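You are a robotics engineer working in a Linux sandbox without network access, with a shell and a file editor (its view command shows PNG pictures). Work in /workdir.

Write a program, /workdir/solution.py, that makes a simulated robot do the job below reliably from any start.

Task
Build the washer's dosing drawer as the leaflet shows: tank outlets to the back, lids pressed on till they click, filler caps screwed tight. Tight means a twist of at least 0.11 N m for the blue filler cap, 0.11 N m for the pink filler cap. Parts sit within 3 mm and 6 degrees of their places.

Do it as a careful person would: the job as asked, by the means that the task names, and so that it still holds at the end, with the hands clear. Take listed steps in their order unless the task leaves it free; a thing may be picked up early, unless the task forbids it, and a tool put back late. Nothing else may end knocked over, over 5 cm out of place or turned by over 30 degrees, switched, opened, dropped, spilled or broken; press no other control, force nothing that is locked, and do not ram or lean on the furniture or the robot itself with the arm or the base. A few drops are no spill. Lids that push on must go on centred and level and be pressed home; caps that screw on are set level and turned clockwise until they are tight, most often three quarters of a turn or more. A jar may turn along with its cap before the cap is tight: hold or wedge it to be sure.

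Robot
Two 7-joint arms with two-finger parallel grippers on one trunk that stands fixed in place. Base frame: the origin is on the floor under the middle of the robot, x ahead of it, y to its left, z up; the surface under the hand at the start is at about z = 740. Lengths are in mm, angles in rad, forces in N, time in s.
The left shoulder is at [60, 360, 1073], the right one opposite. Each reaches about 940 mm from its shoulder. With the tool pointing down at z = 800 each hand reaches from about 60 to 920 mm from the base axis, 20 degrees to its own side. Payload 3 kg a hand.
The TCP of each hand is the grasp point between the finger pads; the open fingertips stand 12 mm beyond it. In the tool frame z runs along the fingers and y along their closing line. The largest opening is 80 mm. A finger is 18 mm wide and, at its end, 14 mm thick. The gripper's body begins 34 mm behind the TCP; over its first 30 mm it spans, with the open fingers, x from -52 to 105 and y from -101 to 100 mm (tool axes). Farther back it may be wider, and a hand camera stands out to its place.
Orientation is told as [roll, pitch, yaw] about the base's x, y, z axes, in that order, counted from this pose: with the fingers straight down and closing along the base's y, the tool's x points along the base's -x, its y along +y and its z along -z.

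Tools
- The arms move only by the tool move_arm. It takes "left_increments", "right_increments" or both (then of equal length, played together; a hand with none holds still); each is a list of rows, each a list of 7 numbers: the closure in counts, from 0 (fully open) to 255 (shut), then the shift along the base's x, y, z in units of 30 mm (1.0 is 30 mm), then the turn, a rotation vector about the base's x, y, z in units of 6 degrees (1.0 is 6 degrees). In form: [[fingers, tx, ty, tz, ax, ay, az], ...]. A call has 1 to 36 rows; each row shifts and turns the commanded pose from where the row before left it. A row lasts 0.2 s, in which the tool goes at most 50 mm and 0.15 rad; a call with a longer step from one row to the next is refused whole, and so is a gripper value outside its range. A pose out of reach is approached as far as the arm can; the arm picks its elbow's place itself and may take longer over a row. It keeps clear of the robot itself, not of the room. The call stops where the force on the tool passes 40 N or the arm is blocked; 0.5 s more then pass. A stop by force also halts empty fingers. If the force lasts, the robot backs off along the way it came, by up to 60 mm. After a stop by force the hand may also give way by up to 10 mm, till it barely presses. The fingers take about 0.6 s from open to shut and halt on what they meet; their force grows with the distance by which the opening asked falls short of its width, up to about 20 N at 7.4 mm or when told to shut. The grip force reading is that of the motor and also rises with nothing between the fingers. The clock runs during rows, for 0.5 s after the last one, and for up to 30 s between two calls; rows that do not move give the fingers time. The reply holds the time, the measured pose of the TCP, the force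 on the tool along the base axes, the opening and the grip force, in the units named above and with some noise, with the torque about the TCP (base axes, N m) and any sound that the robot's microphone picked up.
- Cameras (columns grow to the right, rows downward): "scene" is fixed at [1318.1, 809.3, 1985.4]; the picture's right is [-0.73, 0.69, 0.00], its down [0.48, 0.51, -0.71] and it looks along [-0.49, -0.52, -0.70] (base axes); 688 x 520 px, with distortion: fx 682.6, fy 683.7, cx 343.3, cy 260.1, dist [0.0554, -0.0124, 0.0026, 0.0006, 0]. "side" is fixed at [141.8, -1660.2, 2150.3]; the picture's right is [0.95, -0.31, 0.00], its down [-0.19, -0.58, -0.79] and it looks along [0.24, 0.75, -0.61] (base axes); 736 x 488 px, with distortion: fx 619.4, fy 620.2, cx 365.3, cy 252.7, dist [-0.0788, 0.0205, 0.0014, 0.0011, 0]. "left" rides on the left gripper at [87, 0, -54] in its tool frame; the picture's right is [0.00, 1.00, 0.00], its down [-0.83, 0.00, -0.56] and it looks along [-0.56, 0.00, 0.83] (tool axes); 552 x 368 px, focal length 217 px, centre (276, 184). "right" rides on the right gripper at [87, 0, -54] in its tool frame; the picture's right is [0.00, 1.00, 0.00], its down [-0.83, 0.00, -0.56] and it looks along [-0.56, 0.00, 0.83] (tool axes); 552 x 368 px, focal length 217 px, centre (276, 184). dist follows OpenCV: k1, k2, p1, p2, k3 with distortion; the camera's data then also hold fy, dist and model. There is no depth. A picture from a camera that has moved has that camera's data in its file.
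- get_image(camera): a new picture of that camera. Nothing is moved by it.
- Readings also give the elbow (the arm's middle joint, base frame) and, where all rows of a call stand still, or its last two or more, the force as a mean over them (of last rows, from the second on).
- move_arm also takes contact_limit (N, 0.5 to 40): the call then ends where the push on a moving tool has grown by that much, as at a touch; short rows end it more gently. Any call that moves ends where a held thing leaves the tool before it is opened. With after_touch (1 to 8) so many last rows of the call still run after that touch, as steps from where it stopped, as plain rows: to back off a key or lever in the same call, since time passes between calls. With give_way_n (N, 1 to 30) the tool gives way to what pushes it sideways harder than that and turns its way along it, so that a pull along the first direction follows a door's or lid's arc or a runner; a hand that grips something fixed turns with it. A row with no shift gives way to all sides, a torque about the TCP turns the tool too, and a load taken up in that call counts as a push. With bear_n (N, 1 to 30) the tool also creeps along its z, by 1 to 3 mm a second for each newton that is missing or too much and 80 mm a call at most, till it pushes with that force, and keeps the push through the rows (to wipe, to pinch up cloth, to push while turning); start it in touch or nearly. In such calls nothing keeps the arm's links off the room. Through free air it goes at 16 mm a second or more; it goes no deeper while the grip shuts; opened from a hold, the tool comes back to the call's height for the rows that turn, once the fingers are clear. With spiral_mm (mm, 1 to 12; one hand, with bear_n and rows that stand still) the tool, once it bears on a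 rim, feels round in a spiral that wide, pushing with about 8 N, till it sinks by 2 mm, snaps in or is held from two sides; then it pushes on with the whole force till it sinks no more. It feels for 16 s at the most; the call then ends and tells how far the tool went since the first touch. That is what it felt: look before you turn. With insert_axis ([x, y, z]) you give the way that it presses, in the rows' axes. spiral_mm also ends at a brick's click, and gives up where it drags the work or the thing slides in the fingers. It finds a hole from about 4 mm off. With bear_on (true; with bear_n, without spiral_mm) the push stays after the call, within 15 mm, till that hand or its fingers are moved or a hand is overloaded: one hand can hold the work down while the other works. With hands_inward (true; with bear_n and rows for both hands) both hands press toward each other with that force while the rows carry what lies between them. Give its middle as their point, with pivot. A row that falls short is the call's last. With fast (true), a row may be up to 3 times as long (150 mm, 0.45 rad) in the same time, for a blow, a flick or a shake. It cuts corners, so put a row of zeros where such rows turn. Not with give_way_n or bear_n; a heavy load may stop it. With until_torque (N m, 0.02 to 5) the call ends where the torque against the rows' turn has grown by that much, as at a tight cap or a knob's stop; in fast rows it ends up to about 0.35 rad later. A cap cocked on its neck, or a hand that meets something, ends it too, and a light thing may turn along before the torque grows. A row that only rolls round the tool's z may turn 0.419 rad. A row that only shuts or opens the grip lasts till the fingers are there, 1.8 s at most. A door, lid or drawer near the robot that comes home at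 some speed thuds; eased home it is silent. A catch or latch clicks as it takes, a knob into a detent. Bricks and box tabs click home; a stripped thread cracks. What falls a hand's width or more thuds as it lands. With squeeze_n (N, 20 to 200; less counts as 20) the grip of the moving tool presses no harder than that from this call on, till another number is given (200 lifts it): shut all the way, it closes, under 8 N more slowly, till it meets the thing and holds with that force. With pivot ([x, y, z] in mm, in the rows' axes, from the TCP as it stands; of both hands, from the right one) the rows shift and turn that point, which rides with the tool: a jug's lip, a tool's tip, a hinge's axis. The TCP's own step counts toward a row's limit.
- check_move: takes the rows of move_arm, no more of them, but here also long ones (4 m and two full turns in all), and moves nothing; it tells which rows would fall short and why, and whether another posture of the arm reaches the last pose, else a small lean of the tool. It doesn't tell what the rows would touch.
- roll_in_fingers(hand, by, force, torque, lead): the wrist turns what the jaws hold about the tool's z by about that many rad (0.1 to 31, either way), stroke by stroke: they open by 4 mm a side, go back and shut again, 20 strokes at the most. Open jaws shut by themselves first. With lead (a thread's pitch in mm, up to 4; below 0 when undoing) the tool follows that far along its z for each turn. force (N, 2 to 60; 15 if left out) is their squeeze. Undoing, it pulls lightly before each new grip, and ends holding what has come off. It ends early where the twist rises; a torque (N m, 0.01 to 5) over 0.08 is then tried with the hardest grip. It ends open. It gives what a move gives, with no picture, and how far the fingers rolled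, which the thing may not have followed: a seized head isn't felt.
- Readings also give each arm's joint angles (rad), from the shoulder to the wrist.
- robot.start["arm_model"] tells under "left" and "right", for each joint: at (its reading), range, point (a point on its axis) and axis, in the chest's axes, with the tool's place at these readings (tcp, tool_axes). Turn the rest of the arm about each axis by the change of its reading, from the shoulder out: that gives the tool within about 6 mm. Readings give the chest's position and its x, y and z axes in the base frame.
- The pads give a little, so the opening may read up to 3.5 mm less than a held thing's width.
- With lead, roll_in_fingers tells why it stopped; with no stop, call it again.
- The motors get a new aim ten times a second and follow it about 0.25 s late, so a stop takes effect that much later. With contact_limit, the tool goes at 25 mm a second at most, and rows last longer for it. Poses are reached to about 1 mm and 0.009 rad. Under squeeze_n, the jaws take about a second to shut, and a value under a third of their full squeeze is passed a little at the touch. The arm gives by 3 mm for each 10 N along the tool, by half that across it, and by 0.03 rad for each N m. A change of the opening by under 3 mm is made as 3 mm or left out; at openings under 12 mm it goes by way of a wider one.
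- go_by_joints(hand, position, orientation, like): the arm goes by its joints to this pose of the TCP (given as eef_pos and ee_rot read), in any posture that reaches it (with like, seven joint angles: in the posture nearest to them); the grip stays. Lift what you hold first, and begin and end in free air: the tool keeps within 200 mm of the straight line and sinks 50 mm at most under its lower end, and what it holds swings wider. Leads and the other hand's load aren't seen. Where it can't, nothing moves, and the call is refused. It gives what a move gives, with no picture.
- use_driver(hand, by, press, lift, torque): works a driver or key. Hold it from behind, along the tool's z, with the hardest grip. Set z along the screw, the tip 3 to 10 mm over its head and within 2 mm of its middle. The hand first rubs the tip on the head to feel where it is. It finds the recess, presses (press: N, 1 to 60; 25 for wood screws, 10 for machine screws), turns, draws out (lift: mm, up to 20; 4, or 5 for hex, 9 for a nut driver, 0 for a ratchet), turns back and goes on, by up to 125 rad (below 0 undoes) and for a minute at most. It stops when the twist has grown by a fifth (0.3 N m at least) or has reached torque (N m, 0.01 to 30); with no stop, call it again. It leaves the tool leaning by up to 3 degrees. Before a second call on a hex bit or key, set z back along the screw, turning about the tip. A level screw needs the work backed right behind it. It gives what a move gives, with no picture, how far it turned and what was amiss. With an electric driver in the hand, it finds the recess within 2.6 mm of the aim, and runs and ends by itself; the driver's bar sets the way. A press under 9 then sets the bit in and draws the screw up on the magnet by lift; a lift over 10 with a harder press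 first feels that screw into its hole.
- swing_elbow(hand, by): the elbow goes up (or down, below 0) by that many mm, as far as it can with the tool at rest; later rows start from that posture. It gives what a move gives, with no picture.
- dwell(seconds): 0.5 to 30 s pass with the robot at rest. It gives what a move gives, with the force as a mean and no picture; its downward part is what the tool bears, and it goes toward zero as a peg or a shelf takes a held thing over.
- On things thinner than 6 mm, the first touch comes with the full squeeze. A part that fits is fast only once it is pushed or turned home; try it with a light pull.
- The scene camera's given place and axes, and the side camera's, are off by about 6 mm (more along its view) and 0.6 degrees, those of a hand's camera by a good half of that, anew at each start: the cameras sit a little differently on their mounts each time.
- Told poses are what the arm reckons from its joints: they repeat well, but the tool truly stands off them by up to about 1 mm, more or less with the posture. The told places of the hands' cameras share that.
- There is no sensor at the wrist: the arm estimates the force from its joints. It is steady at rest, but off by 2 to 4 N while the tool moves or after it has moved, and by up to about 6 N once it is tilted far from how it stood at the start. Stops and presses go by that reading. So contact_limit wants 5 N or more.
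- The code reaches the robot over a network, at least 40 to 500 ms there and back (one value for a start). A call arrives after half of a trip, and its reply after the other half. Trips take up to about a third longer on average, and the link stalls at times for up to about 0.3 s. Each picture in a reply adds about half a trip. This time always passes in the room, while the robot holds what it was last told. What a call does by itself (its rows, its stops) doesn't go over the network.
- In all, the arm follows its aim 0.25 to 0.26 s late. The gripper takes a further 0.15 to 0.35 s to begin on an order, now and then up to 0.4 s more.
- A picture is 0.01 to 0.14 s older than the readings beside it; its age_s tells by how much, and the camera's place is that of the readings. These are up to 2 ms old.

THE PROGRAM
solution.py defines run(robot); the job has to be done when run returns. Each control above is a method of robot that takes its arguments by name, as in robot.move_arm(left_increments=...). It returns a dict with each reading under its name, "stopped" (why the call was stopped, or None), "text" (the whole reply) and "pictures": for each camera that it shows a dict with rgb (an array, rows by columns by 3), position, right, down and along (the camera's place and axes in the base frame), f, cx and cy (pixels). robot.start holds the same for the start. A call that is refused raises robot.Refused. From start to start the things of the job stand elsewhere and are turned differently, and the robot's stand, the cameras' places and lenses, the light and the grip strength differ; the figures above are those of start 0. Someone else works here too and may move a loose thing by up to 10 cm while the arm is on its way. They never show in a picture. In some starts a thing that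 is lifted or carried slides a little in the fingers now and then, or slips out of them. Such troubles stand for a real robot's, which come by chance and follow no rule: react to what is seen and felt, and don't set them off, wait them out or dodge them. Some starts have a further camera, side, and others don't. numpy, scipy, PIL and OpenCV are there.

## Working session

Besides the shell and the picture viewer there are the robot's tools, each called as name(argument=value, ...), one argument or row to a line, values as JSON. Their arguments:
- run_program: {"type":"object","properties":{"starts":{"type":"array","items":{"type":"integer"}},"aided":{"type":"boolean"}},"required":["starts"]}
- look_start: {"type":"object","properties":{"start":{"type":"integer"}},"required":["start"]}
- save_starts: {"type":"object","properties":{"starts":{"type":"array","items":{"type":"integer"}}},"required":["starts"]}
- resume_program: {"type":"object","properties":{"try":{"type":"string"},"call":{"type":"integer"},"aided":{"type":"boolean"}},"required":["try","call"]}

Start 0 reads:
t: 0.0
left_eef_pos: [603.6, 178.4, 1062.5]
left_ee_rot: [0.0, 0.0, 0.0]
left_contact_force: [0.0, 0.0, 0.0]
left_wrist_torque: [0.0, 0.0, 0.0]
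left_opening: 80.0
left_gripper_force: 0.1
left_joint angles: [0.211, 0.084, 0.113, 1.988, -0.01, 1.07, 0.33]
left_elbow: [163.9, 328.0, 1381.2]
right_eef_pos: [624.4, -305.4, 1017.1]
right_ee_rot: [0.0, 0.0, 0.0]
right_contact_force: [0.0, 0.0, 0.0]
right_wrist_torque: [0.0, 0.0, 0.0]
right_opening: 80.0
right_gripper_force: 0.1
right_joint angles: [0.068, 0.113, 0.03, 2.07, -0.003, 0.958, 0.098]
right_elbow: [177.1, -350.0, 1378.1]
chest position: [-0.1, -0.0, 1073.1]
chest axes: [[1.0, 0.0, 0.0], [0.0, 1.0, 0.0], [0.0, 0.0, 1.0]]
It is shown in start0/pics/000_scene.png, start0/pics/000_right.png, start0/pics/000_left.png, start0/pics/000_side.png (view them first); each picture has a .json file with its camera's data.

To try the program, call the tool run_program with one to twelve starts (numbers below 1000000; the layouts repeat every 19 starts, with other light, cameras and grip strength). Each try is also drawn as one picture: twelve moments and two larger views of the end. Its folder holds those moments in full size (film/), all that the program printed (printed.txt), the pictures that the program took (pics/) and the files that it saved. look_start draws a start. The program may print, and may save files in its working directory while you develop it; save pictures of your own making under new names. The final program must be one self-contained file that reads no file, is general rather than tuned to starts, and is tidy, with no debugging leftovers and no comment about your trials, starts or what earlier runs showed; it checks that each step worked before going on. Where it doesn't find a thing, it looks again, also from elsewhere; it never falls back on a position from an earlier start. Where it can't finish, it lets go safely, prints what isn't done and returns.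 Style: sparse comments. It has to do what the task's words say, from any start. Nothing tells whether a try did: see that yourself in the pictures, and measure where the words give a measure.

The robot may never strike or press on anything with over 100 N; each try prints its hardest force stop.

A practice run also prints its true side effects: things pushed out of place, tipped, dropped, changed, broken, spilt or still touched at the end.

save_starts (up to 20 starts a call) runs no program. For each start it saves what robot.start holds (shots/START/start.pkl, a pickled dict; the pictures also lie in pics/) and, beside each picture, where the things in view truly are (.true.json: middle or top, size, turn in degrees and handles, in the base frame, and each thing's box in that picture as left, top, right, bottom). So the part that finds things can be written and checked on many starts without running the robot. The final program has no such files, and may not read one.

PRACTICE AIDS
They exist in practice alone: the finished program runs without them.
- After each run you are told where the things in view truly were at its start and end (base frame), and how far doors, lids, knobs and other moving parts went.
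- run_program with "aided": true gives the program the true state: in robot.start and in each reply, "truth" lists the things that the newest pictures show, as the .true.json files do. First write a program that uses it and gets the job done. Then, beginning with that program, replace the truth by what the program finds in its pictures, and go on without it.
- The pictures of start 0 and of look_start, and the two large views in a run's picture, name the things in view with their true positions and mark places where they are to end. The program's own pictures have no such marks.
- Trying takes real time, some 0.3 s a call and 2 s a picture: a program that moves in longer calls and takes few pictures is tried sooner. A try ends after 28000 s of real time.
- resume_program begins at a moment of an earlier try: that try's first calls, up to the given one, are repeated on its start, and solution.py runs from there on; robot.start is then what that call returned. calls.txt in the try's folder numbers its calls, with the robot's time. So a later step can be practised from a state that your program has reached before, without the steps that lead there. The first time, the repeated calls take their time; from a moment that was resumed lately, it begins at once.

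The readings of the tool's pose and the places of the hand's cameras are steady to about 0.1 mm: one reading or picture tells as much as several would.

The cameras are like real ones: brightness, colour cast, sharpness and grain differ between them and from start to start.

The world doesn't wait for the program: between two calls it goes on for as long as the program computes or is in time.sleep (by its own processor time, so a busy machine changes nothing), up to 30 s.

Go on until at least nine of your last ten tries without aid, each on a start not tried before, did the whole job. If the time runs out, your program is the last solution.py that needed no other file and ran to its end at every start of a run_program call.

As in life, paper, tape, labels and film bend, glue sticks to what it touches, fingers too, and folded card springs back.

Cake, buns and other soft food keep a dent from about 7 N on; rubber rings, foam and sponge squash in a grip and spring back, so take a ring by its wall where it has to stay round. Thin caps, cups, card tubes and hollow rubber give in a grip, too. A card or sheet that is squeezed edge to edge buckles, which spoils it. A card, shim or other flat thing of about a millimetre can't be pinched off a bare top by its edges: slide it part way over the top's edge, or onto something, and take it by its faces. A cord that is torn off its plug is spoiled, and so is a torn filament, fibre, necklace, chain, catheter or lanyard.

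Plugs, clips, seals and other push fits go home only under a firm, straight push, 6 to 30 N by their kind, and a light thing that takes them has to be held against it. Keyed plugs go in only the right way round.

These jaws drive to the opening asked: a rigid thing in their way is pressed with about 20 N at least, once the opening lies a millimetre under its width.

```bash
cd /workdir; ls -laR . | head -50; cat start0/pics/*.json; nproc; free -g; python3 -c "import cv2, numpy, scipy; print(cv2.__version__, numpy.__version__, scipy.__version__)"; python3 --version
```

```text
.:
total 16
drwxr-xr-x  4 agent agent 4096 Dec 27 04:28 .
drwxr-xr-x 22 root  root  4096 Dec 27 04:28 ..
drwxr-xr-x  2 agent agent 4096 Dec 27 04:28 pics
drwxr-xr-x  3 agent agent 4096 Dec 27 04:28 start0

./pics:
total 8
drwxr-xr-x 2 agent agent 4096 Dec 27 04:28 .
drwxr-xr-x 4 agent agent 4096 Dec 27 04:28 ..

./start0:
total 12
drwxr-xr-x 3 agent agent 4096 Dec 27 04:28 .
drwxr-xr-x 4 agent agent 4096 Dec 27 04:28 ..
drwxr-xr-x 2 agent agent 4096 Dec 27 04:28 pics

./start0/pics:
total 1704
drwxr-xr-x 2 agent agent   4096 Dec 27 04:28 .
drwxr-xr-x 3 agent agent   4096 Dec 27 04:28 ..
-rw-r--r-- 1 agent agent    193 Jan  1  1970 000_left.json
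-rw-r--r-- 1 agent agent 317613 Jan  1  1970 000_left.png
-rw-r--r-- 1 agent agent    194 Jan  1  1970 000_right.json
-rw-r--r-- 1 agent agent 296279 Jan  1  1970 000_right.png
-rw-r--r-- 1 agent agent    274 Jan  1  1970 000_scene.json
-rw-r--r-- 1 agent agent 493762 Jan  1  1970 000_scene.png
-rw-r--r-- 1 agent agent    274 Jan  1  1970 000_side.json
-rw-r--r-- 1 agent agent 605642 Jan  1  1970 000_side.png
{"position": [517.4, 178.2, 1116.1], "right": [-0.0016, 1.0, 0.0005], "down": [0.8272, 0.0011, 0.5619], "along": [0.5619, 0.0013, -0.8272], "f": 217.2, "cx": 276.0, "cy": 184.0, "age_s": 0.022}{"position": [537.7, -305.1, 1069.6], "right": [-0.0015, 1.0, 0.0017], "down": [0.8272, 0.0002, 0.5619], "along": [0.5619, 0.0022, -0.8272], "f": 217.2, "cx": 276.0, "cy": 184.0, "age_s": 0.046}{"position": [1318.1, 809.3, 1985.4], "right": [-0.7277, 0.6859, 0.0], "down": [0.4807, 0.5099, -0.7134], "along": [-0.4893, -0.5191, -0.7008], "f": 682.6, "cx": 343.3, "cy": 260.1, "fy": 683.7, "dist": [0.0554, -0.0124, 0.0026, 0.0006, 0], "model": "radial", "age_s": 0.06}{"position": [141.8, -1660.2, 2150.3], "right": [0.9511, -0.309, 0.0], "down": [-0.1898, -0.5843, -0.789], "along": [0.2438, 0.7504, -0.6144], "f": 619.4, "cx": 365.3, "cy": 252.7, "fy": 620.2, "dist": [-0.0788, 0.0205, 0.0014, 0.0011, 0], "model": "radial", "age_s": 0.103}2
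               total        used        free      shared  buff/cache   available
Mem:               3           0           3           0           0           3
Swap:              0           0           0
4.12.0 2.3.5 1.16.1
Python 3.13.15
```

View /workdir/start0/pics/000_scene.png

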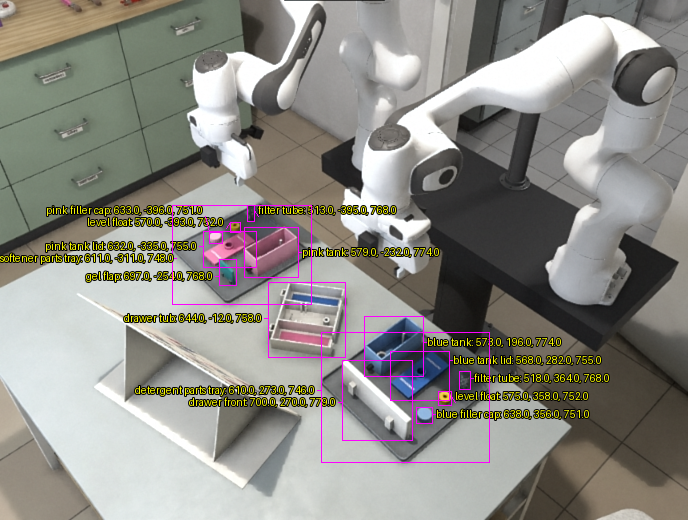

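View /workdir/start0/pics/000_right.png

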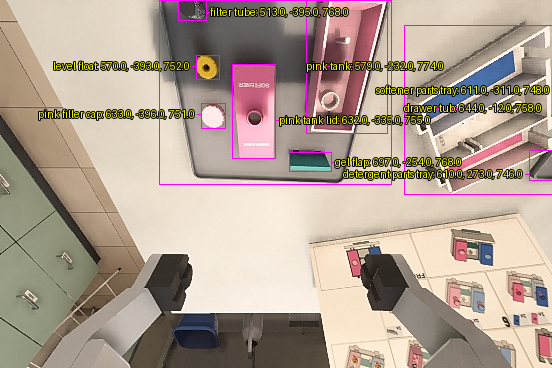

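View /workdir/start0/pics/000_left.png

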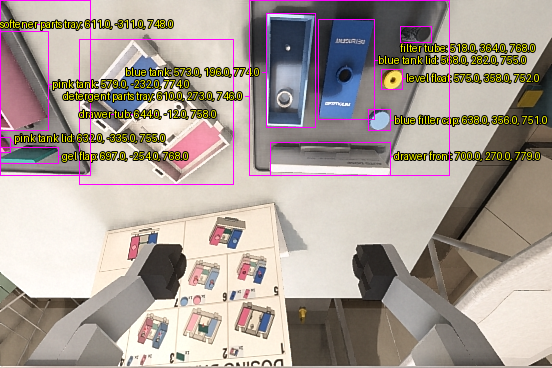

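View /workdir/start0/pics/000_side.png

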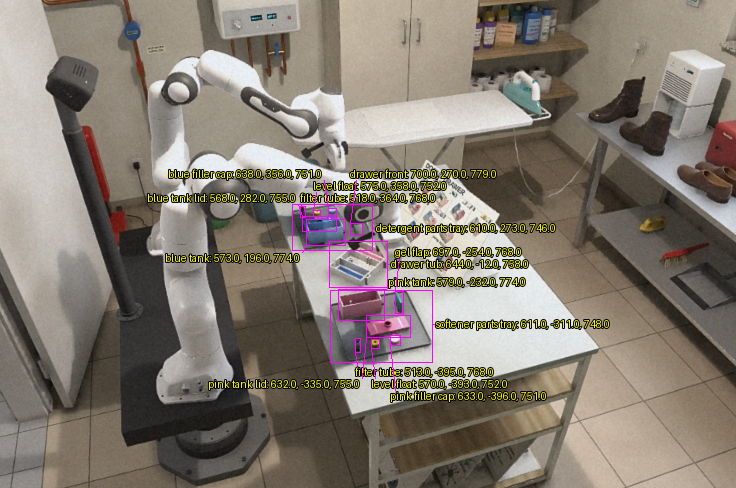

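save_starts(
  starts=[0,1,2,3,4,5,6,7,8,9,10,11,12,13,14,15,16,17,18],
)

```text
shots/0: start.pkl, pics/000_scene.true.json, pics/000_right.true.json, pics/000_left.true.json, pics/000_side.true.json
shots/1: start.pkl, pics/000_scene.true.json, pics/000_right.true.json, pics/000_left.true.json, pics/000_side.true.json
shots/2: start.pkl, pics/000_scene.true.json, pics/000_right.true.json, pics/000_left.true.json, pics/000_side.true.json
shots/3: start.pkl, pics/000_scene.true.json, pics/000_right.true.json, pics/000_left.true.json, pics/000_side.true.json
shots/4: start.pkl, pics/000_scene.true.json, pics/000_right.true.json, pics/000_left.true.json, pics/000_side.true.json
shots/5: start.pkl, pics/000_scene.true.json, pics/000_right.true.json, pics/000_left.true.json, pics/000_side.true.json
shots/6: start.pkl, pics/000_scene.true.json, pics/000_right.true.json, pics/000_left.true.json, pics/000_side.true.json
shots/7: start.pkl, pics/000_scene.true.json, pics/000_right.true.json, pics/000_left.true.json, pics/000_side.true.json
shots/8: start.pkl, pics/000_scene.true.json, pics/000_right.true.json, pics/000_left.true.json, pics/000_side.true.json
shots/9: start.pkl, pics/000_scene.true.json, pics/000_right.true.json, pics/000_left.true.json, pics/000_side.true.json
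shots/10: start.pkl, pics/000_scene.true.json, pics/000_right.true.json, pics/000_left.true.json, pics/000_side.true.json
shots/11: start.pkl, pics/000_scene.true.json, pics/000_right.true.json, pics/000_left.true.json, pics/000_side.true.json
shots/12: start.pkl, pics/000_scene.true.json, pics/000_right.true.json, pics/000_left.true.json, pics/000_side.true.json
shots/13: start.pkl, pics/000_scene.true.json, pics/000_right.true.json, pics/000_left.true.json, pics/000_side.true.json
shots/14: start.pkl, pics/000_scene.true.json, pics/000_right.true.json, pics/000_left.true.json, pics/000_side.true.json
shots/15: start.pkl, pics/000_scene.true.json, pics/000_right.true.json, pics/000_left.true.json, pics/000_side.true.json
shots/16: start.pkl, pics/000_scene.true.json, pics/000_right.true.json, pics/000_left.true.json, pics/000_side.true.json
shots/17: start.pkl, pics/000_scene.true.json, pics/000_right.true.json, pics/000_left.true.json, pics/000_side.true.json
shots/18: start.pkl, pics/000_scene.true.json, pics/000_right.true.json, pics/000_left.true.json, pics/000_side.true.json
```

look_start(
  start=1,
)

```text
t: 0.0
left_eef_pos: [532.9, 190.3, 1038.6]
left_ee_rot: [0.0, 0.002, 0.0]
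left_contact_force: [0.0, 0.0, 0.0]
left_wrist_torque: [0.0, 0.0, 0.0]
left_opening: 79.9
left_gripper_force: 0.0
left_joint angles: [0.258, -0.096, 0.086, 2.269, 0.01, 0.97, 0.337]
left_elbow: [108.2, 340.0, 1395.2]
right_eef_pos: [657.2, -210.2, 1039.4]
right_ee_rot: [0.0, 0.0, 0.0]
right_contact_force: [0.0, 0.0, 0.0]
right_wrist_torque: [0.0, 0.0, 0.0]
right_opening: 79.9
right_gripper_force: 0.0
right_joint angles: [0.171, 0.23, 0.08, 1.852, -0.021, 1.061, 0.258]
right_elbow: [209.1, -328.0, 1361.9]
chest position: [-0.0, 0.0, 1073.0]
chest axes: [[1.0, 0.0004, 0.0], [-0.0004, 1.0, 0.0], [0.0, 0.0, 1.0]]
pictures: runs/002_start1/pics/000_scene.png, runs/002_start1/pics/000_right.png, runs/002_start1/pics/000_left.png, runs/002_start1/pics/000_side.png
```

```bash
cd /workdir; ls shots/0 shots/0/pics; cat shots/0/pics/000_scene.true.json; python3 -c "
import pickle
s=pickle.load(open('shots/0/start.pkl','rb'))
for k,v in s.items():
    if k=='pictures':
        for c,p in v.items():
            print(c,{a:(b if a!='rgb' else b.shape) for a,b in p.items()})
    else: print(k,':',v)
"
```

```text
shots/0:
pics
start.pkl

shots/0/pics:
000_left.json
000_left.png
000_left.true.json
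000_right.json
000_right.png
000_right.true.json
000_scene.json
000_scene.png
000_scene.true.json
000_side.json
000_side.png
000_side.true.json
{"time_s": 0.0, "things": [{"name": "drawer tub", "centre": [644.0, -12.0, 758.0], "size": [184.0, 151.0, 36.0], "yaw": 37.0, "tilt": 0, "foot_top_z": [740.0, 776.0], "box": [268, 282, 345, 357]}, {"name": "blue tank", "centre": [573.0, 196.0, 774.0], "size": [54.0, 145.0, 60.0], "yaw": -92.0, "tilt": 0, "foot_top_z": [744.0, 804.0], "box": [364, 316, 423, 376]}, {"name": "filter tube", "centre": [518.0, 364.0, 768.0], "size": [16.0, 16.0, 48.0], "yaw": -92.0, "tilt": 0, "foot_top_z": [744.0, 792.0], "box": [459, 371, 470, 389]}, {"name": "level float", "centre": [575.0, 358.0, 752.0], "size": [26.0, 25.0, 16.0], "yaw": -92.0, "tilt": 0, "foot_top_z": [744.0, 760.0], "box": [438, 391, 451, 405]}, {"name": "pink tank", "centre": [579.0, -232.0, 774.0], "size": [54.0, 145.0, 60.0], "yaw": -92.0, "tilt": 0, "foot_top_z": [744.0, 804.0], "box": [244, 227, 298, 277]}, {"name": "filter tube", "centre": [513.0, -395.0, 768.0], "size": [16.0, 16.0, 48.0], "yaw": -92.0, "tilt": 0, "foot_top_z": [744.0, 792.0], "box": [247, 205, 254, 221]}, {"name": "level float", "centre": [570.0, -393.0, 752.0], "size": [26.0, 25.0, 16.0], "yaw": -92.0, "tilt": 0, "foot_top_z": [744.0, 760.0], "box": [230, 222, 240, 232]}, {"name": "gel flap", "centre": [697.0, -254.0, 768.0], "size": [59.0, 6.0, 48.0], "yaw": -92.0, "tilt": 0, "foot_top_z": [744.0, 792.0], "box": [219, 259, 236, 285]}, {"name": "drawer front", "centre": [700.0, 270.0, 779.0], "size": [196.0, 36.0, 70.0], "yaw": -92.0, "tilt": 0, "foot_top_z": [744.0, 814.0], "box": [342, 360, 412, 440]}, {"name": "blue tank lid", "centre": [568.0, 282.0, 755.0], "size": [54.0, 130.0, 23.0], "yaw": -92.0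, "tilt": 0, "foot_top_z": [744.0, 767.0], "box": [390, 351, 449, 400]}, {"name": "blue filler cap", "centre": [638.0, 356.0, 751.0], "size": [32.0, 32.0, 14.0], "yaw": -92.0, "tilt": 0, "foot_top_z": [744.0, 758.0], "box": [416, 407, 432, 423]}, {"name": "pink tank lid", "centre": [632.0, -335.0, 755.0], "size": [54.0, 130.0, 23.0], "yaw": 89.0, "tilt": 0, "foot_top_z": [744.0, 767.0], "box": [203, 231, 256, 267]}, {"name": "pink filler cap", "centre": [633.0, -396.0, 751.0], "size": [32.0, 32.0, 14.0], "yaw": -92.0, "tilt": 0, "foot_top_z": [744.0, 758.0], "box": [209, 232, 222, 243]}, {"name": "softener parts tray", "centre": [611.0, -311.0, 748.0], "size": [260.0, 270.0, 16.0], "yaw": -92.0, "tilt": 0, "foot_top_z": [740.0, 756.0], "box": [172, 205, 311, 304]}, {"name": "detergent parts tray", "centre": [610.0, 273.0, 746.0], "size": [260.0, 270.0, 13.0], "yaw": -92.0, "tilt": 0, "foot_top_z": [740.0, 753.0], "box": [321, 332, 489, 462]}]}stopped : None
text : t: 0.0
left_eef_pos: [603.6, 178.4, 1062.5]
left_ee_rot: [0.0, 0.0, 0.0]
left_contact_force: [0.0, 0.0, 0.0]
left_wrist_torque: [0.0, 0.0, 0.0]
left_opening: 80.0
left_gripper_force: 0.1
left_joint angles: [0.211, 0.084, 0.113, 1.988, -0.01, 1.07, 0.33]
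left_elbow: [163.9, 328.0, 1381.2]
right_eef_pos: [624.4, -305.4, 1017.1]
right_ee_rot: [0.0, 0.0, 0.0]
right_contact_force: [0.0, 0.0, 0.0]
right_wrist_torque: [0.0, 0.0, 0.0]
right_opening: 80.0
right_gripper_force: 0.1
right_joint angles: [0.068, 0.113, 0.03, 2.07, -0.003, 0.958, 0.098]
right_elbow: [177.1, -350.0, 1378.1]
chest position: [-0.1, -0.0, 1073.1]
chest axes: [[1.0, 0.0, 0.0], [0.0, 1.0, 0.0], [0.0, 0.0, 1.0]]
t : 0.0
left_eef_pos : [603.6, 178.4, 1062.5]
left_ee_rot : [0.0, 0.0, 0.0]
left_contact_force : [0.0, 0.0, 0.0]
left_wrist_torque : [0.0, 0.0, 0.0]
left_opening : 80.0
left_gripper_force : 0.1
left_joint angles : [0.211, 0.084, 0.113, 1.988, -0.01, 1.07, 0.33]
left_elbow : [163.9, 328.0, 1381.2]
right_eef_pos : [624.4, -305.4, 1017.1]
right_ee_rot : [0.0, 0.0, 0.0]
right_contact_force : [0.0, 0.0, 0.0]
right_wrist_torque : [0.0, 0.0, 0.0]
right_opening : 80.0
right_gripper_force : 0.1
right_joint angles : [0.068, 0.113, 0.03, 2.07, -0.003, 0.958, 0.098]
right_elbow : [177.1, -350.0, 1378.1]
chest position : [-0.1, -0.0, 1073.1]
chest axes : [[1.0, 0.0, 0.0], [0.0, 1.0, 0.0], [0.0, 0.0, 1.0]]
scene {'position': array([1318.1,  809.3, 1985.4]), 'right': array([-0.7277,  0.6859,  0.    ]), 'down': array([ 0.4807,  0.5099, -0.7134]), 'along': array([-0.4893, -0.5191, -0.7008]), 'f': 682.6, 'cx': 343.3, 'cy': 260.1, 'fy': 683.7, 'dist': array([ 0.0554, -0.0124,  0.0026,  0.0006,  0.    ]), 'model': 'radial', 'age_s': 0.06, 'rgb': (520, 688, 3)}
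right {'position': array([ 537.7, -305.1, 1069.6]), 'right': array([-0.0015,  1.    ,  0.0017]), 'down': array([8.272e-01, 2.000e-04, 5.619e-01]), 'along': array([ 0.5619,  0.0022, -0.8272]), 'f': 217.2, 'cx': 276.0, 'cy': 184.0, 'age_s': 0.046, 'rgb': (368, 552, 3)}
left {'position': array([ 517.4,  178.2, 1116.1]), 'right': array([-1.6e-03,  1.0e+00,  5.0e-04]), 'down': array([0.8272, 0.0011, 0.5619]), 'along': array([ 0.5619,  0.0013, -0.8272]), 'f': 217.2, 'cx': 276.0, 'cy': 184.0, 'age_s': 0.022, 'rgb': (368, 552, 3)}
side {'position': array([  141.8, -1660.2,  2150.3]), 'right': array([ 0.9511, -0.309 ,  0.    ]), 'down': array([-0.1898, -0.5843, -0.789 ]), 'along': array([ 0.2438,  0.7504, -0.6144]), 'f': 619.4, 'cx': 365.3, 'cy': 252.7, 'fy': 620.2, 'dist': array([-0.0788,  0.0205,  0.0014,  0.0011,  0.    ]), 'model': 'radial', 'age_s': 0.103, 'rgb': (488, 736, 3)}
arm_model : {'left': {'at': [0.21188, 0.0836, 0.11327, 1.98741, -0.0103, 1.07076, 0.33039], 'range': [[-2.86234, 2.86234], [-1.72788, 1.72788], [-2.86234, 2.86234], [0.10472, 3.03687], [-2.86234, 2.86234], [-0.57596, 3.12414], [-3.64774, 2.07694]], 'point': [[60.0, 360.0, 0.0], [60.0, 360.0, 0.0], [85.8, 354.5, 314.9], [163.7, 328.1, 308.1], [520.2, 206.9, 196.5], [520.2, 206.9, 196.5], [603.5, 178.4, 89.5]], 'axis': [[0.0, 0.0, -1.0], [0.2104, 0.9776, 0.0], [-0.0816, 0.0176, -0.9965], [0.3192, 0.9476, -0.0094], [-0.8304, 0.2845, 0.4791], [0.3239, 0.9461, -0.0003], [-0.0003, 0.0005, 1.0]], 'slides': [False, False, False, False, False, False, False], 'tcp': [603.5, 178.3, -10.5], 'tool_axes': [[-1.0, -0.0005, -0.0003], [-0.0005, 1.0, -0.0005], [0.0003, -0.0005, -1.0]]}, 'right': {'at': [0.0672, 0.1131, 0.03002, 2.07083, -0.00332, 0.95766, 0.09844], 'range': [[-2.86234, 2.86234], [-1.72788, 1.72788], [-2.86234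, 2.86234], [0.10472, 3.03687], [-2.86234, 2.86234], [-0.57596, 3.12414], [-3.64774, 2.07694]], 'point': [[60.0, -360.0, 0.0], [60.0, -360.0, 0.0], [95.6, -357.6, 314.0], [177.2, -349.6, 304.7], [537.0, -314.1, 151.2], [537.0, -314.1, 151.2], [624.5, -305.3, 44.2]], 'axis': [[0.0, 0.0, 1.0], [-0.0672, 0.9977, 0.0], [0.1126, 0.0076, 0.9936], [-0.0969, 0.9953, 0.0034], [0.8139, 0.0812, -0.5753], [-0.0988, 0.9951, 0.0007], [0.0, 0.0007, -1.0]], 'slides': [False, False, False, False, False, False, False], 'tcp': [624.5, -305.3, -55.8], 'tool_axes': [[-1.0, -0.0005, 0.0], [-0.0005, 1.0, 0.0007], [0.0, 0.0007, -1.0]]}}
```

View /workdir/runs/002_start1/pics/000_scene.png

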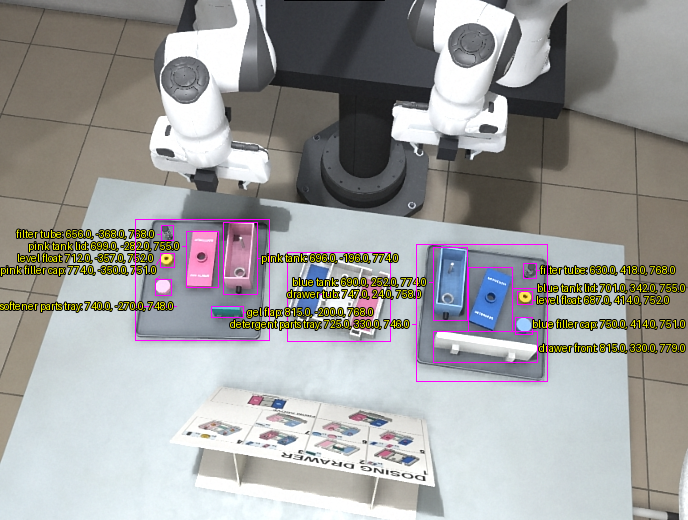

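```bash
cd /workdir; python3 -c "
import json,glob,pickle
for s in range(19):
    T={}
    for c in ['scene','side','left','right']:
        try: d=json.load(open(f'shots/{s}/pics/000_{c}.true.json'))
        except: continue
        for t in d['things']:
            T[(t['name'],tuple(t['centre']))]=t
    st=pickle.load(open(f'shots/{s}/start.pkl','rb'))
    print('---',s,st['left_eef_pos'],st['right_eef_pos'],st['chest position'],{c:(p['rgb'].shape,round(p['f'])) for c,p in st['pictures'].items()}, st['pictures']['scene']['position'])
    print('; '.join(f\"{t['name'].replace(' parts tray','T').replace('filler ','').replace('level ','').replace('filter ','').replace('drawer ','')} {[int(v) for v in t['centre']]} {int(t['yaw'])}\" for k,t in sorted(T.items())))
"
```

```text
--- 0 [603.6, 178.4, 1062.5] [624.4, -305.4, 1017.1] [-0.1, -0.0, 1073.1] {'scene': ((520, 688, 3), 683), 'right': ((368, 552, 3), 217), 'left': ((368, 552, 3), 217), 'side': ((488, 736, 3), 619)} [1318.1  809.3 1985.4]
blue cap [638, 356, 751] -92; blue tank [573, 196, 774] -92; blue tank lid [568, 282, 755] -92; detergentT [610, 273, 746] -92; front [700, 270, 779] -92; tub [644, -12, 758] 37; tube [513, -395, 768] -92; tube [518, 364, 768] -92; gel flap [697, -254, 768] -92; float [570, -393, 752] -92; float [575, 358, 752] -92; pink cap [633, -396, 751] -92; pink tank [579, -232, 774] -92; pink tank lid [632, -335, 755] 89; softenerT [611, -311, 748] -92
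--- 1 [532.9, 190.3, 1038.6] [657.2, -210.2, 1039.4] [-0.0, 0.0, 1073.0] {'scene': ((520, 688, 3), 683), 'right': ((368, 552, 3), 217), 'left': ((368, 552, 3), 217), 'side': ((488, 736, 3), 619)} [1249.1  104.3 2117.2]
blue cap [750, 414, 751] -90; blue tank [690, 252, 774] -90; blue tank lid [701, 342, 755] -105; detergentT [725, 330, 746] -90; front [815, 330, 779] -90; tub [747, 24, 758] 82; tube [630, 418, 768] -90; tube [656, -368, 768] -83; gel flap [815, -200, 768] -83; float [687, 414, 752] -90; float [712, -357, 752] -83; pink cap [774, -350, 751] -83; pink tank [696, -196, 774] -83; pink tank lid [699, -282, 755] -83; softenerT [740, -270, 748] -83
--- 2 [620.8, 273.2, 1059.6] [560.2, -203.4, 1080.0] [0.1, -0.1, 1072.9] {'scene': ((520, 688, 3), 683), 'right': ((368, 552, 3), 217), 'left': ((368, 552, 3), 217), 'side': ((488, 736, 3), 619)} [1022.1 -300.6 2182. ]
blue cap [720, 408, 751] -80; blue tank [691, 238, 774] -80; blue tank lid [668, 321, 755] -80; detergentT [711, 321, 746] -80; front [799, 337, 779] -80; tub [792, 6, 758] 153; tube [602, 390, 768] -80; tube [617, -349, 768] -92; gel flap [802, -209, 768] -92; float [658, 396, 752] -80; float [674, -347, 752] -92; pink cap [753, -349, 751] -29; pink tank [684, -186, 774] -92; pink tank lid [673, -271, 755] -92; softenerT [716, -265, 748] -92
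--- 3 [589.0, 211.5, 1077.9] [547.8, -245.8, 987.6] [-0.1, 0.0, 1073.0] {'scene': ((520, 688, 3), 683), 'right': ((368, 552, 3), 217), 'left': ((368, 552, 3), 217), 'side': ((488, 736, 3), 619)} [  445.8 -1077.9  2182.3]
blue cap [730, 410, 751] -83; blue tank [690, 242, 774] -83; blue tank lid [673, 326, 755] -83; detergentT [715, 323, 746] -83; front [805, 334, 779] -83; tub [759, 37, 758] -49; tube [610, 400, 768] -83; tube [630, -358, 768] -90; gel flap [809, -210, 768] -90; float [667, 402, 752] -83; float [687, -354, 752] -90; pink cap [750, -354, 751] -90; pink tank [690, -192, 774] -90; pink tank lid [683, -278, 755] -90; softenerT [725, -270, 748] -90
--- 4 [612.4, 284.0, 986.7] [603.8, -156.5, 1056.6] [0.0, -0.1, 1073.1] {'scene': ((520, 688, 3), 683), 'right': ((368, 552, 3), 217), 'left': ((368, 552, 3), 217), 'side': ((488, 736, 3), 391)} [1474.1  134.2 1749. ]
blue cap [754, 464, 751] -90; blue tank [694, 302, 774] -90; blue tank lid [687, 388, 755] -90; detergentT [729, 380, 746] -90; front [819, 380, 779] -90; tub [735, 112, 758] -32; tube [634, 468, 768] -90; tube [635, -305, 768] -86; gel flap [803, -145, 768] -86; float [676, -285, 752] 93; float [691, 464, 752] -90; pink cap [738, -283, 751] -105; pink tank [684, -135, 774] -86; pink tank lid [682, -221, 755] -86; softenerT [724, -210, 748] -86
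--- 5 [663.9, 215.9, 1093.3] [567.8, -294.2, 1038.0] [0.1, -0.1, 1072.9] {'scene': ((520, 688, 3), 305), 'right': ((368, 552, 3), 217), 'left': ((368, 552, 3), 217), 'side': ((488, 736, 3), 619)} [ -75.7   -5.  1518.3]
blue cap [768, 324, 751] -72; blue tank [760, 152, 774] -72; blue tank lid [727, 232, 755] -72; detergentT [770, 237, 746] -72; front [855, 264, 779] -72; tub [834, -64, 758] 150; tube [652, 292, 768] -72; tube [672, -455, 768] -89; gel flap [848, -305, 768] -89; float [708, 305, 752] -72; float [729, -451, 752] -89; pink cap [787, -435, 751] -24; pink tank [730, -289, 774] -89; pink tank lid [724, -375, 755] -89; softenerT [766, -366, 748] -89
--- 6 [664.6, 121.3, 1035.1] [506.1, -270.2, 994.9] [-0.3, -0.1, 1073.1] {'scene': ((520, 688, 3), 318), 'right': ((368, 552, 3), 217), 'left': ((368, 552, 3), 217), 'side': ((488, 736, 3), 619)} [ -77.7   -3.7 1513.5]
blue cap [674, 324, 751] -79; blue tank [647, 153, 774] -79; blue tank lid [623, 236, 755] -79; detergentT [666, 237, 746] -79; front [754, 254, 779] -79; tub [703, -103, 758] -164; tube [555, 304, 768] -79; tube [580, -458, 768] -90; gel flap [758, -310, 768] -90; float [612, 312, 752] -79; float [637, -454, 752] -90; pink cap [700, -454, 751] -90; pink tank [640, -292, 774] -90; pink tank lid [633, -378, 755] -90; softenerT [675, -370, 748] -90
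--- 7 [549.4, 249.3, 996.2] [534.3, -265.5, 997.7] [-0.1, -0.0, 1073.2] {'scene': ((520, 688, 3), 683), 'right': ((368, 552, 3), 217), 'left': ((368, 552, 3), 217), 'side': ((488, 736, 3), 619)} [1231.5  350.  2132.4]
blue cap [698, 346, 751] -96; blue tank [622, 192, 774] -96; blue tank lid [624, 278, 755] -96; detergentT [665, 266, 746] -96; front [754, 256, 779] -96; tub [652, -11, 758] 75; tube [579, 363, 768] -96; tube [604, -405, 768] -85; gel flap [768, -241, 768] -85; float [635, 353, 752] -96; float [660, -396, 752] -85; pink cap [723, -390, 751] -85; pink tank [648, -234, 774] -85; pink tank lid [649, -321, 755] -85; softenerT [690, -309, 748] -85
--- 8 [617.5, 294.9, 1074.1] [528.4, -154.4, 1036.8] [0.0, 0.0, 1073.1] {'scene': ((520, 688, 3), 667), 'right': ((368, 552, 3), 217), 'left': ((368, 552, 3), 217), 'side': ((488, 736, 3), 522)} [ 998.6 -318.2 2317.2]
blue cap [825, 482, 751] -73; blue tank [814, 310, 774] -73; blue tank lid [782, 390, 755] -73; detergentT [825, 394, 746] -73; front [911, 420, 779] -73; tub [781, 113, 758] 93; tube [709, -309, 768] -80; tube [709, 451, 768] -73; gel flap [858, -131, 768] -80; float [764, 464, 752] -73; float [765, -294, 752] -80; pink cap [827, -283, 751] -80; pink tank [739, -134, 774] -80; pink tank lid [747, -220, 755] -80; softenerT [787, -205, 748] -80
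--- 9 [608.5, 279.2, 1009.0] [605.3, -253.9, 1001.2] [-0.0, 0.0, 1073.0] {'scene': ((520, 688, 3), 252), 'right': ((368, 552, 3), 217), 'left': ((368, 552, 3), 217), 'side': ((488, 736, 3), 485)} [-7.9600e+01  1.5000e+00  1.5113e+03]
blue cap [717, 345, 751] -100; blue tank [631, 195, 774] -100; blue tank lid [638, 281, 755] -100; detergentT [678, 266, 746] -100; front [767, 251, 779] -100; tub [659, -44, 758] -172; tube [563, -400, 768] -93; tube [600, 369, 768] -100; gel flap [747, -260, 768] -93; float [620, -398, 752] -93; float [655, 356, 752] -100; pink cap [683, -401, 751] -93; pink tank [630, -237, 774] -93; pink tank lid [619, -322, 755] -93; softenerT [661, -316, 748] -93
--- 10 [517.3, 290.3, 1028.7] [521.5, -157.3, 1090.2] [-0.1, 0.1, 1073.0] {'scene': ((520, 688, 3), 364), 'right': ((368, 552, 3), 217), 'left': ((368, 552, 3), 217), 'side': ((488, 736, 3), 619)} [  204.1 -1412.   1762.9]
blue cap [766, 408, 751] -83; blue tank [726, 240, 774] -83; blue tank lid [709, 324, 755] -83; detergentT [751, 321, 746] -83; front [841, 332, 779] -83; tub [729, 17, 758] 60; tube [623, -355, 768] -91; tube [647, 398, 768] -83; gel flap [803, -210, 768] -91; float [673, -358, 752] -167; float [704, 400, 752] -83; pink cap [727, -347, 751] -8; pink tank [685, -190, 774] -91; pink tank lid [677, -276, 755] -91; softenerT [719, -268, 748] -91
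--- 11 [608.4, 172.5, 1033.3] [479.3, -257.6, 1060.1] [0.0, -0.1, 1073.2] {'scene': ((520, 688, 3), 683), 'right': ((368, 552, 3), 217), 'left': ((368, 552, 3), 217), 'side': ((488, 736, 3), 619)} [1172.     5.8 2224. ]
blue cap [723, 304, 751] -90; blue tank [665, 142, 774] -90; blue tank lid [657, 228, 755] -90; detergentT [699, 220, 746] -90; front [789, 221, 779] -90; tub [687, -83, 758] -1; tube [578, -457, 768] -89; tube [603, 307, 768] -90; gel flap [754, -305, 768] -89; float [635, -452, 752] -89; float [660, 304, 752] -90; pink cap [698, -450, 751] -89; pink tank [635, -290, 774] -89; pink tank lid [630, -376, 755] -89; softenerT [672, -367, 748] -89
--- 12 [598.0, 219.9, 1086.6] [552.0, -310.5, 995.2] [-0.2, -0.0, 1072.9] {'scene': ((520, 688, 3), 295), 'right': ((368, 552, 3), 217), 'left': ((368, 552, 3), 217), 'side': ((488, 736, 3), 619)} [ -79.2    1.7 1511.9]
blue cap [665, 382, 751] -71; blue tank [661, 209, 774] -71; blue tank lid [626, 288, 755] -71; detergentT [669, 294, 746] -71; front [754, 324, 779] -71; tub [664, 1, 758] 157; tube [520, -412, 768] -86; tube [550, 347, 768] -71; gel flap [689, -253, 768] -86; float [577, -404, 752] -86; float [605, 361, 752] -71; pink cap [661, -399, 751] 133; pink tank [570, -242, 774] -86; pink tank lid [568, -329, 755] -86; softenerT [609, -318, 748] -86
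--- 13 [569.0, 285.5, 1070.1] [572.9, -187.9, 1047.0] [0.0, -0.0, 1073.0] {'scene': ((520, 688, 3), 299), 'right': ((368, 552, 3), 217), 'left': ((368, 552, 3), 217), 'side': ((488, 736, 3), 619)} [-7.9900e+01  2.0000e-01  1.5108e+03]
blue cap [663, 417, 751] -88; blue tank [608, 253, 774] -88; blue tank lid [598, 339, 755] -88; detergentT [640, 332, 746] -88; front [730, 335, 779] -88; tub [613, 14, 758] -142; tube [530, -358, 768] -90; tube [543, 417, 768] -88; gel flap [709, -210, 768] -90; float [587, -354, 752] -90; float [600, 415, 752] -88; pink cap [650, -354, 751] -90; pink tank [590, -192, 774] -90; pink tank lid [615, -293, 755] -95; softenerT [625, -270, 748] -90
--- 14 [540.4, 120.0, 1045.6] [521.1, -421.6, 1057.6] [-0.0, -0.1, 1073.0] {'scene': ((520, 688, 3), 683), 'right': ((368, 552, 3), 217), 'left': ((368, 552, 3), 217), 'side': ((488, 736, 3), 619)} [1125.8 -231.  2115.1]
blue cap [716, 269, 751] -86; blue tank [667, 103, 774] -86; blue tank lid [654, 189, 755] -86; detergentT [697, 184, 746] -86; front [786, 190, 779] -86; tub [668, -111, 758] 152; tube [593, -501, 768] -92; tube [596, 265, 768] -86; gel flap [777, -359, 768] -92; float [650, -499, 752] -92; float [653, 265, 752] -86; pink cap [700, -503, 751] -78; pink tank [659, -337, 774] -92; pink tank lid [649, -423, 755] -92; softenerT [691, -417, 748] -92
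--- 15 [535.9, 288.4, 1029.2] [586.8, -182.6, 1051.6] [0.0, -0.0, 1073.1] {'scene': ((520, 688, 3), 558), 'right': ((368, 552, 3), 217), 'left': ((368, 552, 3), 217), 'side': ((488, 736, 3), 619)} [  803.7 -1494.1  1721.6]
blue cap [729, 411, 751] -77; blue tank [708, 240, 774] -77; blue tank lid [681, 322, 755] -77; detergentT [724, 324, 746] -77; front [811, 344, 779] -77; tub [724, 11, 758] -147; tube [608, -347, 768] -94; tube [611, 387, 768] -77; gel flap [797, -212, 768] -94; float [665, -347, 752] -94; float [668, 397, 752] -77; pink cap [761, -346, 751] -63; pink tank [680, -186, 774] -94; pink tank lid [667, -271, 755] -94; softenerT [709, -266, 748] -94
--- 16 [529.0, 107.4, 1071.0] [525.6, -254.0, 1088.2] [0.1, -0.0, 1073.0] {'scene': ((520, 688, 3), 534), 'right': ((368, 552, 3), 217), 'left': ((368, 552, 3), 217), 'side': ((488, 736, 3), 619)} [  720.1 -1646.5  1719.7]
blue cap [697, 293, 751] -100; blue tank [610, 144, 774] -100; blue tank lid [618, 230, 755] -100; detergentT [658, 215, 746] -100; front [747, 199, 779] -100; tub [736, -69, 758] 26; tube [580, -458, 768] -90; tube [580, 318, 768] -100; gel flap [759, -310, 768] -90; float [635, 304, 752] -100; float [637, -454, 752] -90; pink cap [700, -454, 751] -90; pink tank [640, -292, 774] -90; pink tank lid [633, -378, 755] -90; softenerT [675, -370, 748] -90
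--- 17 [592.6, 256.4, 1038.9] [504.9, -215.5, 986.6] [0.0, -0.2, 1072.9] {'scene': ((520, 688, 3), 560), 'right': ((368, 552, 3), 217), 'left': ((368, 552, 3), 217), 'side': ((488, 736, 3), 619)} [  919.9 -1412.6  1603.3]
blue cap [750, 447, 751] -92; blue tank [684, 288, 774] -92; blue tank lid [680, 374, 755] -92; detergentT [722, 364, 746] -92; front [811, 360, 779] -92; tub [775, 57, 758] 32; tube [620, -300, 768] -91; tube [630, 456, 768] -92; gel flap [801, -155, 768] -91; float [677, -297, 752] -91; float [687, 450, 752] -92; pink cap [744, -287, 751] -118; pink tank [683, -135, 774] -91; pink tank lid [674, -221, 755] -91; softenerT [716, -214, 748] -91
--- 18 [529.3, 153.9, 1015.5] [446.9, -361.9, 1025.7] [0.2, 0.0, 1072.9] {'scene': ((520, 688, 3), 281), 'right': ((368, 552, 3), 217), 'left': ((368, 552, 3), 217), 'side': ((488, 736, 3), 539)} [ -73.2   -5.  1523.9]
blue cap [728, 262, 751] -83; blue tank [690, 94, 774] -83; blue tank lid [671, 178, 755] -83; detergentT [714, 176, 746] -83; front [803, 187, 779] -83; tub [706, -158, 758] 97; tube [608, 250, 768] -83; tube [637, -500, 768] -91; gel flap [818, -355, 768] -91; float [665, 254, 752] -83; float [694, -497, 752] -91; pink cap [757, -498, 751] -91; pink tank [700, -335, 774] -91; pink tank lid [691, -421, 755] -91; softenerT [734, -413, 748] -91
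```

```bash
cd /workdir; mkdir -p w; python3 -c "
import pickle,cv2,numpy as np
ims=[]
for s in range(19):
    st=pickle.load(open(f'shots/{s}/start.pkl','rb'))
    ims.append(cv2.resize(st['pictures']['scene']['rgb'],(400,300),interpolation=cv2.INTER_AREA))
ims.append(ims[0]*0)
M=np.vstack([np.hstack(ims[i*5:i*5+5]) for i in range(4)])
cv2.imwrite('w/scenes.png',M[...,::-1])
"
```

```text
(no output)
```

View /workdir/w/scenes.png

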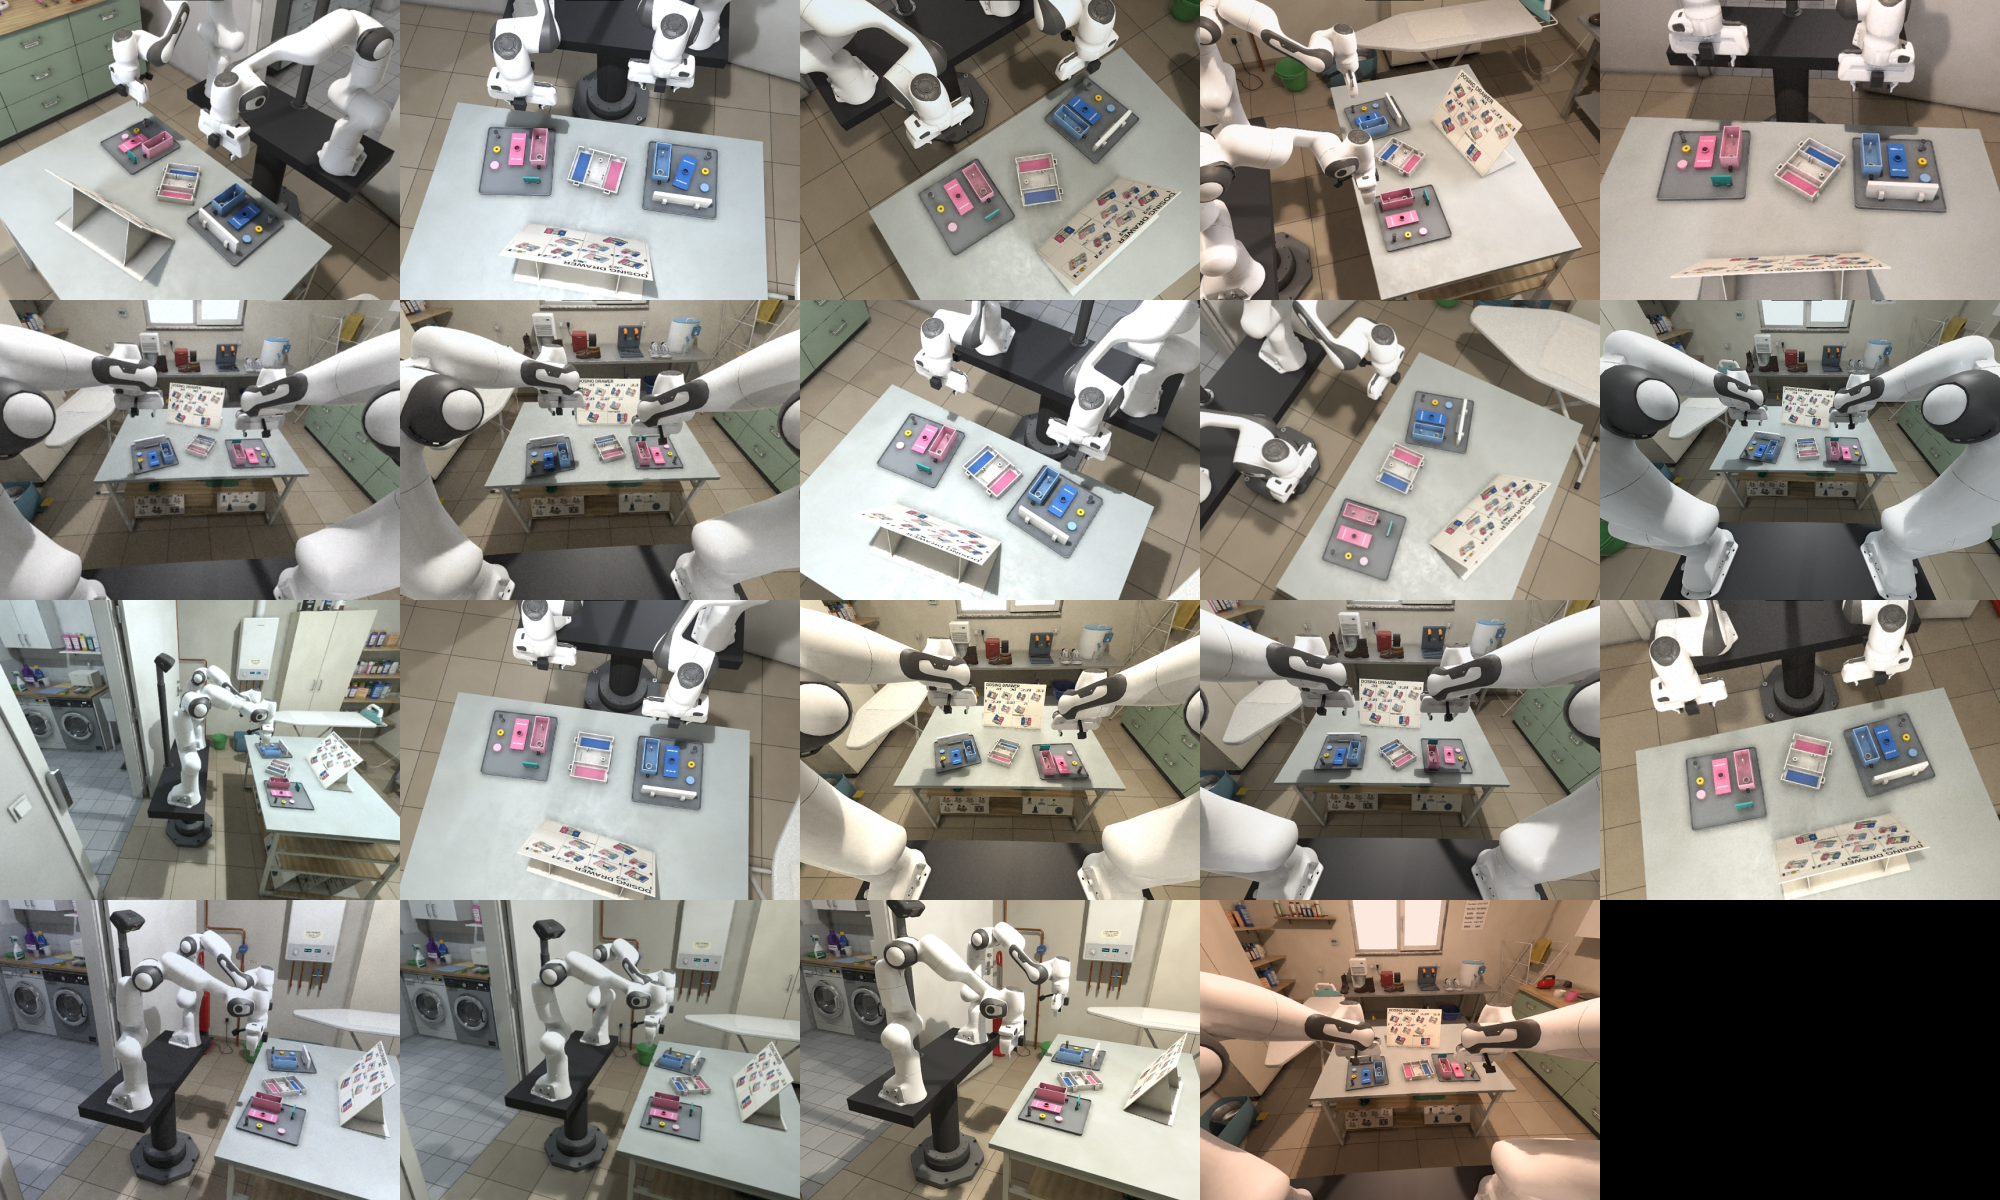

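```bash
cd /workdir; cat > w/geo.py <<'E'
import numpy as np, pickle, json, cv2
def ray(p,u,v):
    d=np.array(p['along'])+np.array(p['right'])*(u-p['cx'])/p['f']+np.array(p['down'])*(v-p['cy'])/p.get('fy',p['f'])
    return np.array(p['position'],float),d/np.linalg.norm(d)
def onz(p,u,v,z):
    o,d=ray(p,u,v); return o+d*(z-o[2])/d[2]
def tri(rays):
    A=np.zeros((3,3));b=np.zeros(3)
    for o,d in rays:
        M=np.eye(3)-np.outer(d,d);A+=M;b+=M@o
    return np.linalg.solve(A,b)
def proj(p,X):
    X=np.asarray(X,float)-np.array(p['position'])
    z=X@np.array(p['along'])
    return np.stack([p['cx']+p['f']*(X@np.array(p['right']))/z,p['cy']+p.get('fy',p['f'])*(X@np.array(p['down']))/z],-1)
E
python3 -c "
import sys; sys.path.insert(0,'w')
from geo import *
st=pickle.load(open('shots/0/start.pkl','rb'));P=st['pictures']
print(tri([ray(P['left'],104,228),ray(P['right'],309,243)]), onz(P['left'],275,203,750))
print(tri([ray(P['left'],286,368),ray(P['scene'],300,418)]))
"

```

```text
[ 900.90597757 -232.66035255  750.0688136 ] [815.84603272 176.69060221 750.        ]
[931.57623601 238.1417277  979.1344385 ]
```

```bash
cd /workdir; cat > w/explib.py <<'E'
import numpy as np, cv2, pickle
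from scipy.spatial.transform import Rotation as Rot
R0=np.diag([-1.,1,-1])
class Bot:
    def __init__(s,robot):
        s.r=robot; s.last=robot.start; s.grip={'left':0,'right':0}; s.n=0
    def pose(s,h):
        return np.array(s.last[h+'_eef_pos']),Rot.from_euler('xyz',s.last[h+'_ee_rot'])
    def rows(s,h,p,R,step=45,ang=0.14,p0=None,R1=None):
        a,B=s.pose(h)
        if p0 is not None: a,B=p0,R1
        d=np.array(p,float)-a; w=(R*B.inv()).as_rotvec()
        n=int(max(1,np.ceil(np.linalg.norm(d)/step),np.ceil(np.linalg.norm(w)/ang)))
        return [[s.grip[h],*(d/n/30),*(np.degrees(w)/n/6)] for _ in range(n)]
    def move(s,h,rows,**k):
        for i in range(0,len(rows),36):
            s.last=s.r.move_arm(**{h+'_increments':[[float(v) for v in r] for r in rows[i:i+36]]},**k)
            if s.last['stopped']: print('STOP',s.last['stopped']);break
        return s.last
    def go(s,h,p,rpy=(0,0,0),step=45,**k):
        R=rpy if isinstance(rpy,Rot) else Rot.from_euler('xyz',np.radians(rpy))
        r=s.move(h,s.rows(h,p,R,step),**k)
        print('go',h,np.round(p,1),'->',r[h+'_eef_pos'],r[h+'_ee_rot'],r[h+'_contact_force'],r[h+'_joint angles'],list(r.get('pictures',{})),r['t'])
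        return r
    def pic(s,c,name=None):
        r=s.r.get_image(camera=c); p=r['pictures'][c]
        s.n+=1
        p=dict(p); p['reading']={k:v for k,v in r.items() if k not in('pictures',)}
        pickle.dump(p,open(f'{name or "p%03d"%s.n}.pkl','wb'))
        return p
E
cat w/explib.py > solution.py; cat >> solution.py <<'E'
def run(robot):
    b=Bot(robot)
    b.go('right',[560,-380,1050])
    r=b.go('left',[760,-40,1000],(0,-25,12))
    print(r['text'])
    p=b.pic('left'); print(p['reading'].keys())
    for y in (60,-50,-150):
        for z,x in ((985,850),(900,800)):
            b.go('left',[x-0.2*y-10,y,z],(0,-25,12))
            b.pic('left')
    b.go('left',[700,100,1000],(0,0,0))
E
```

```text
(no output)
```

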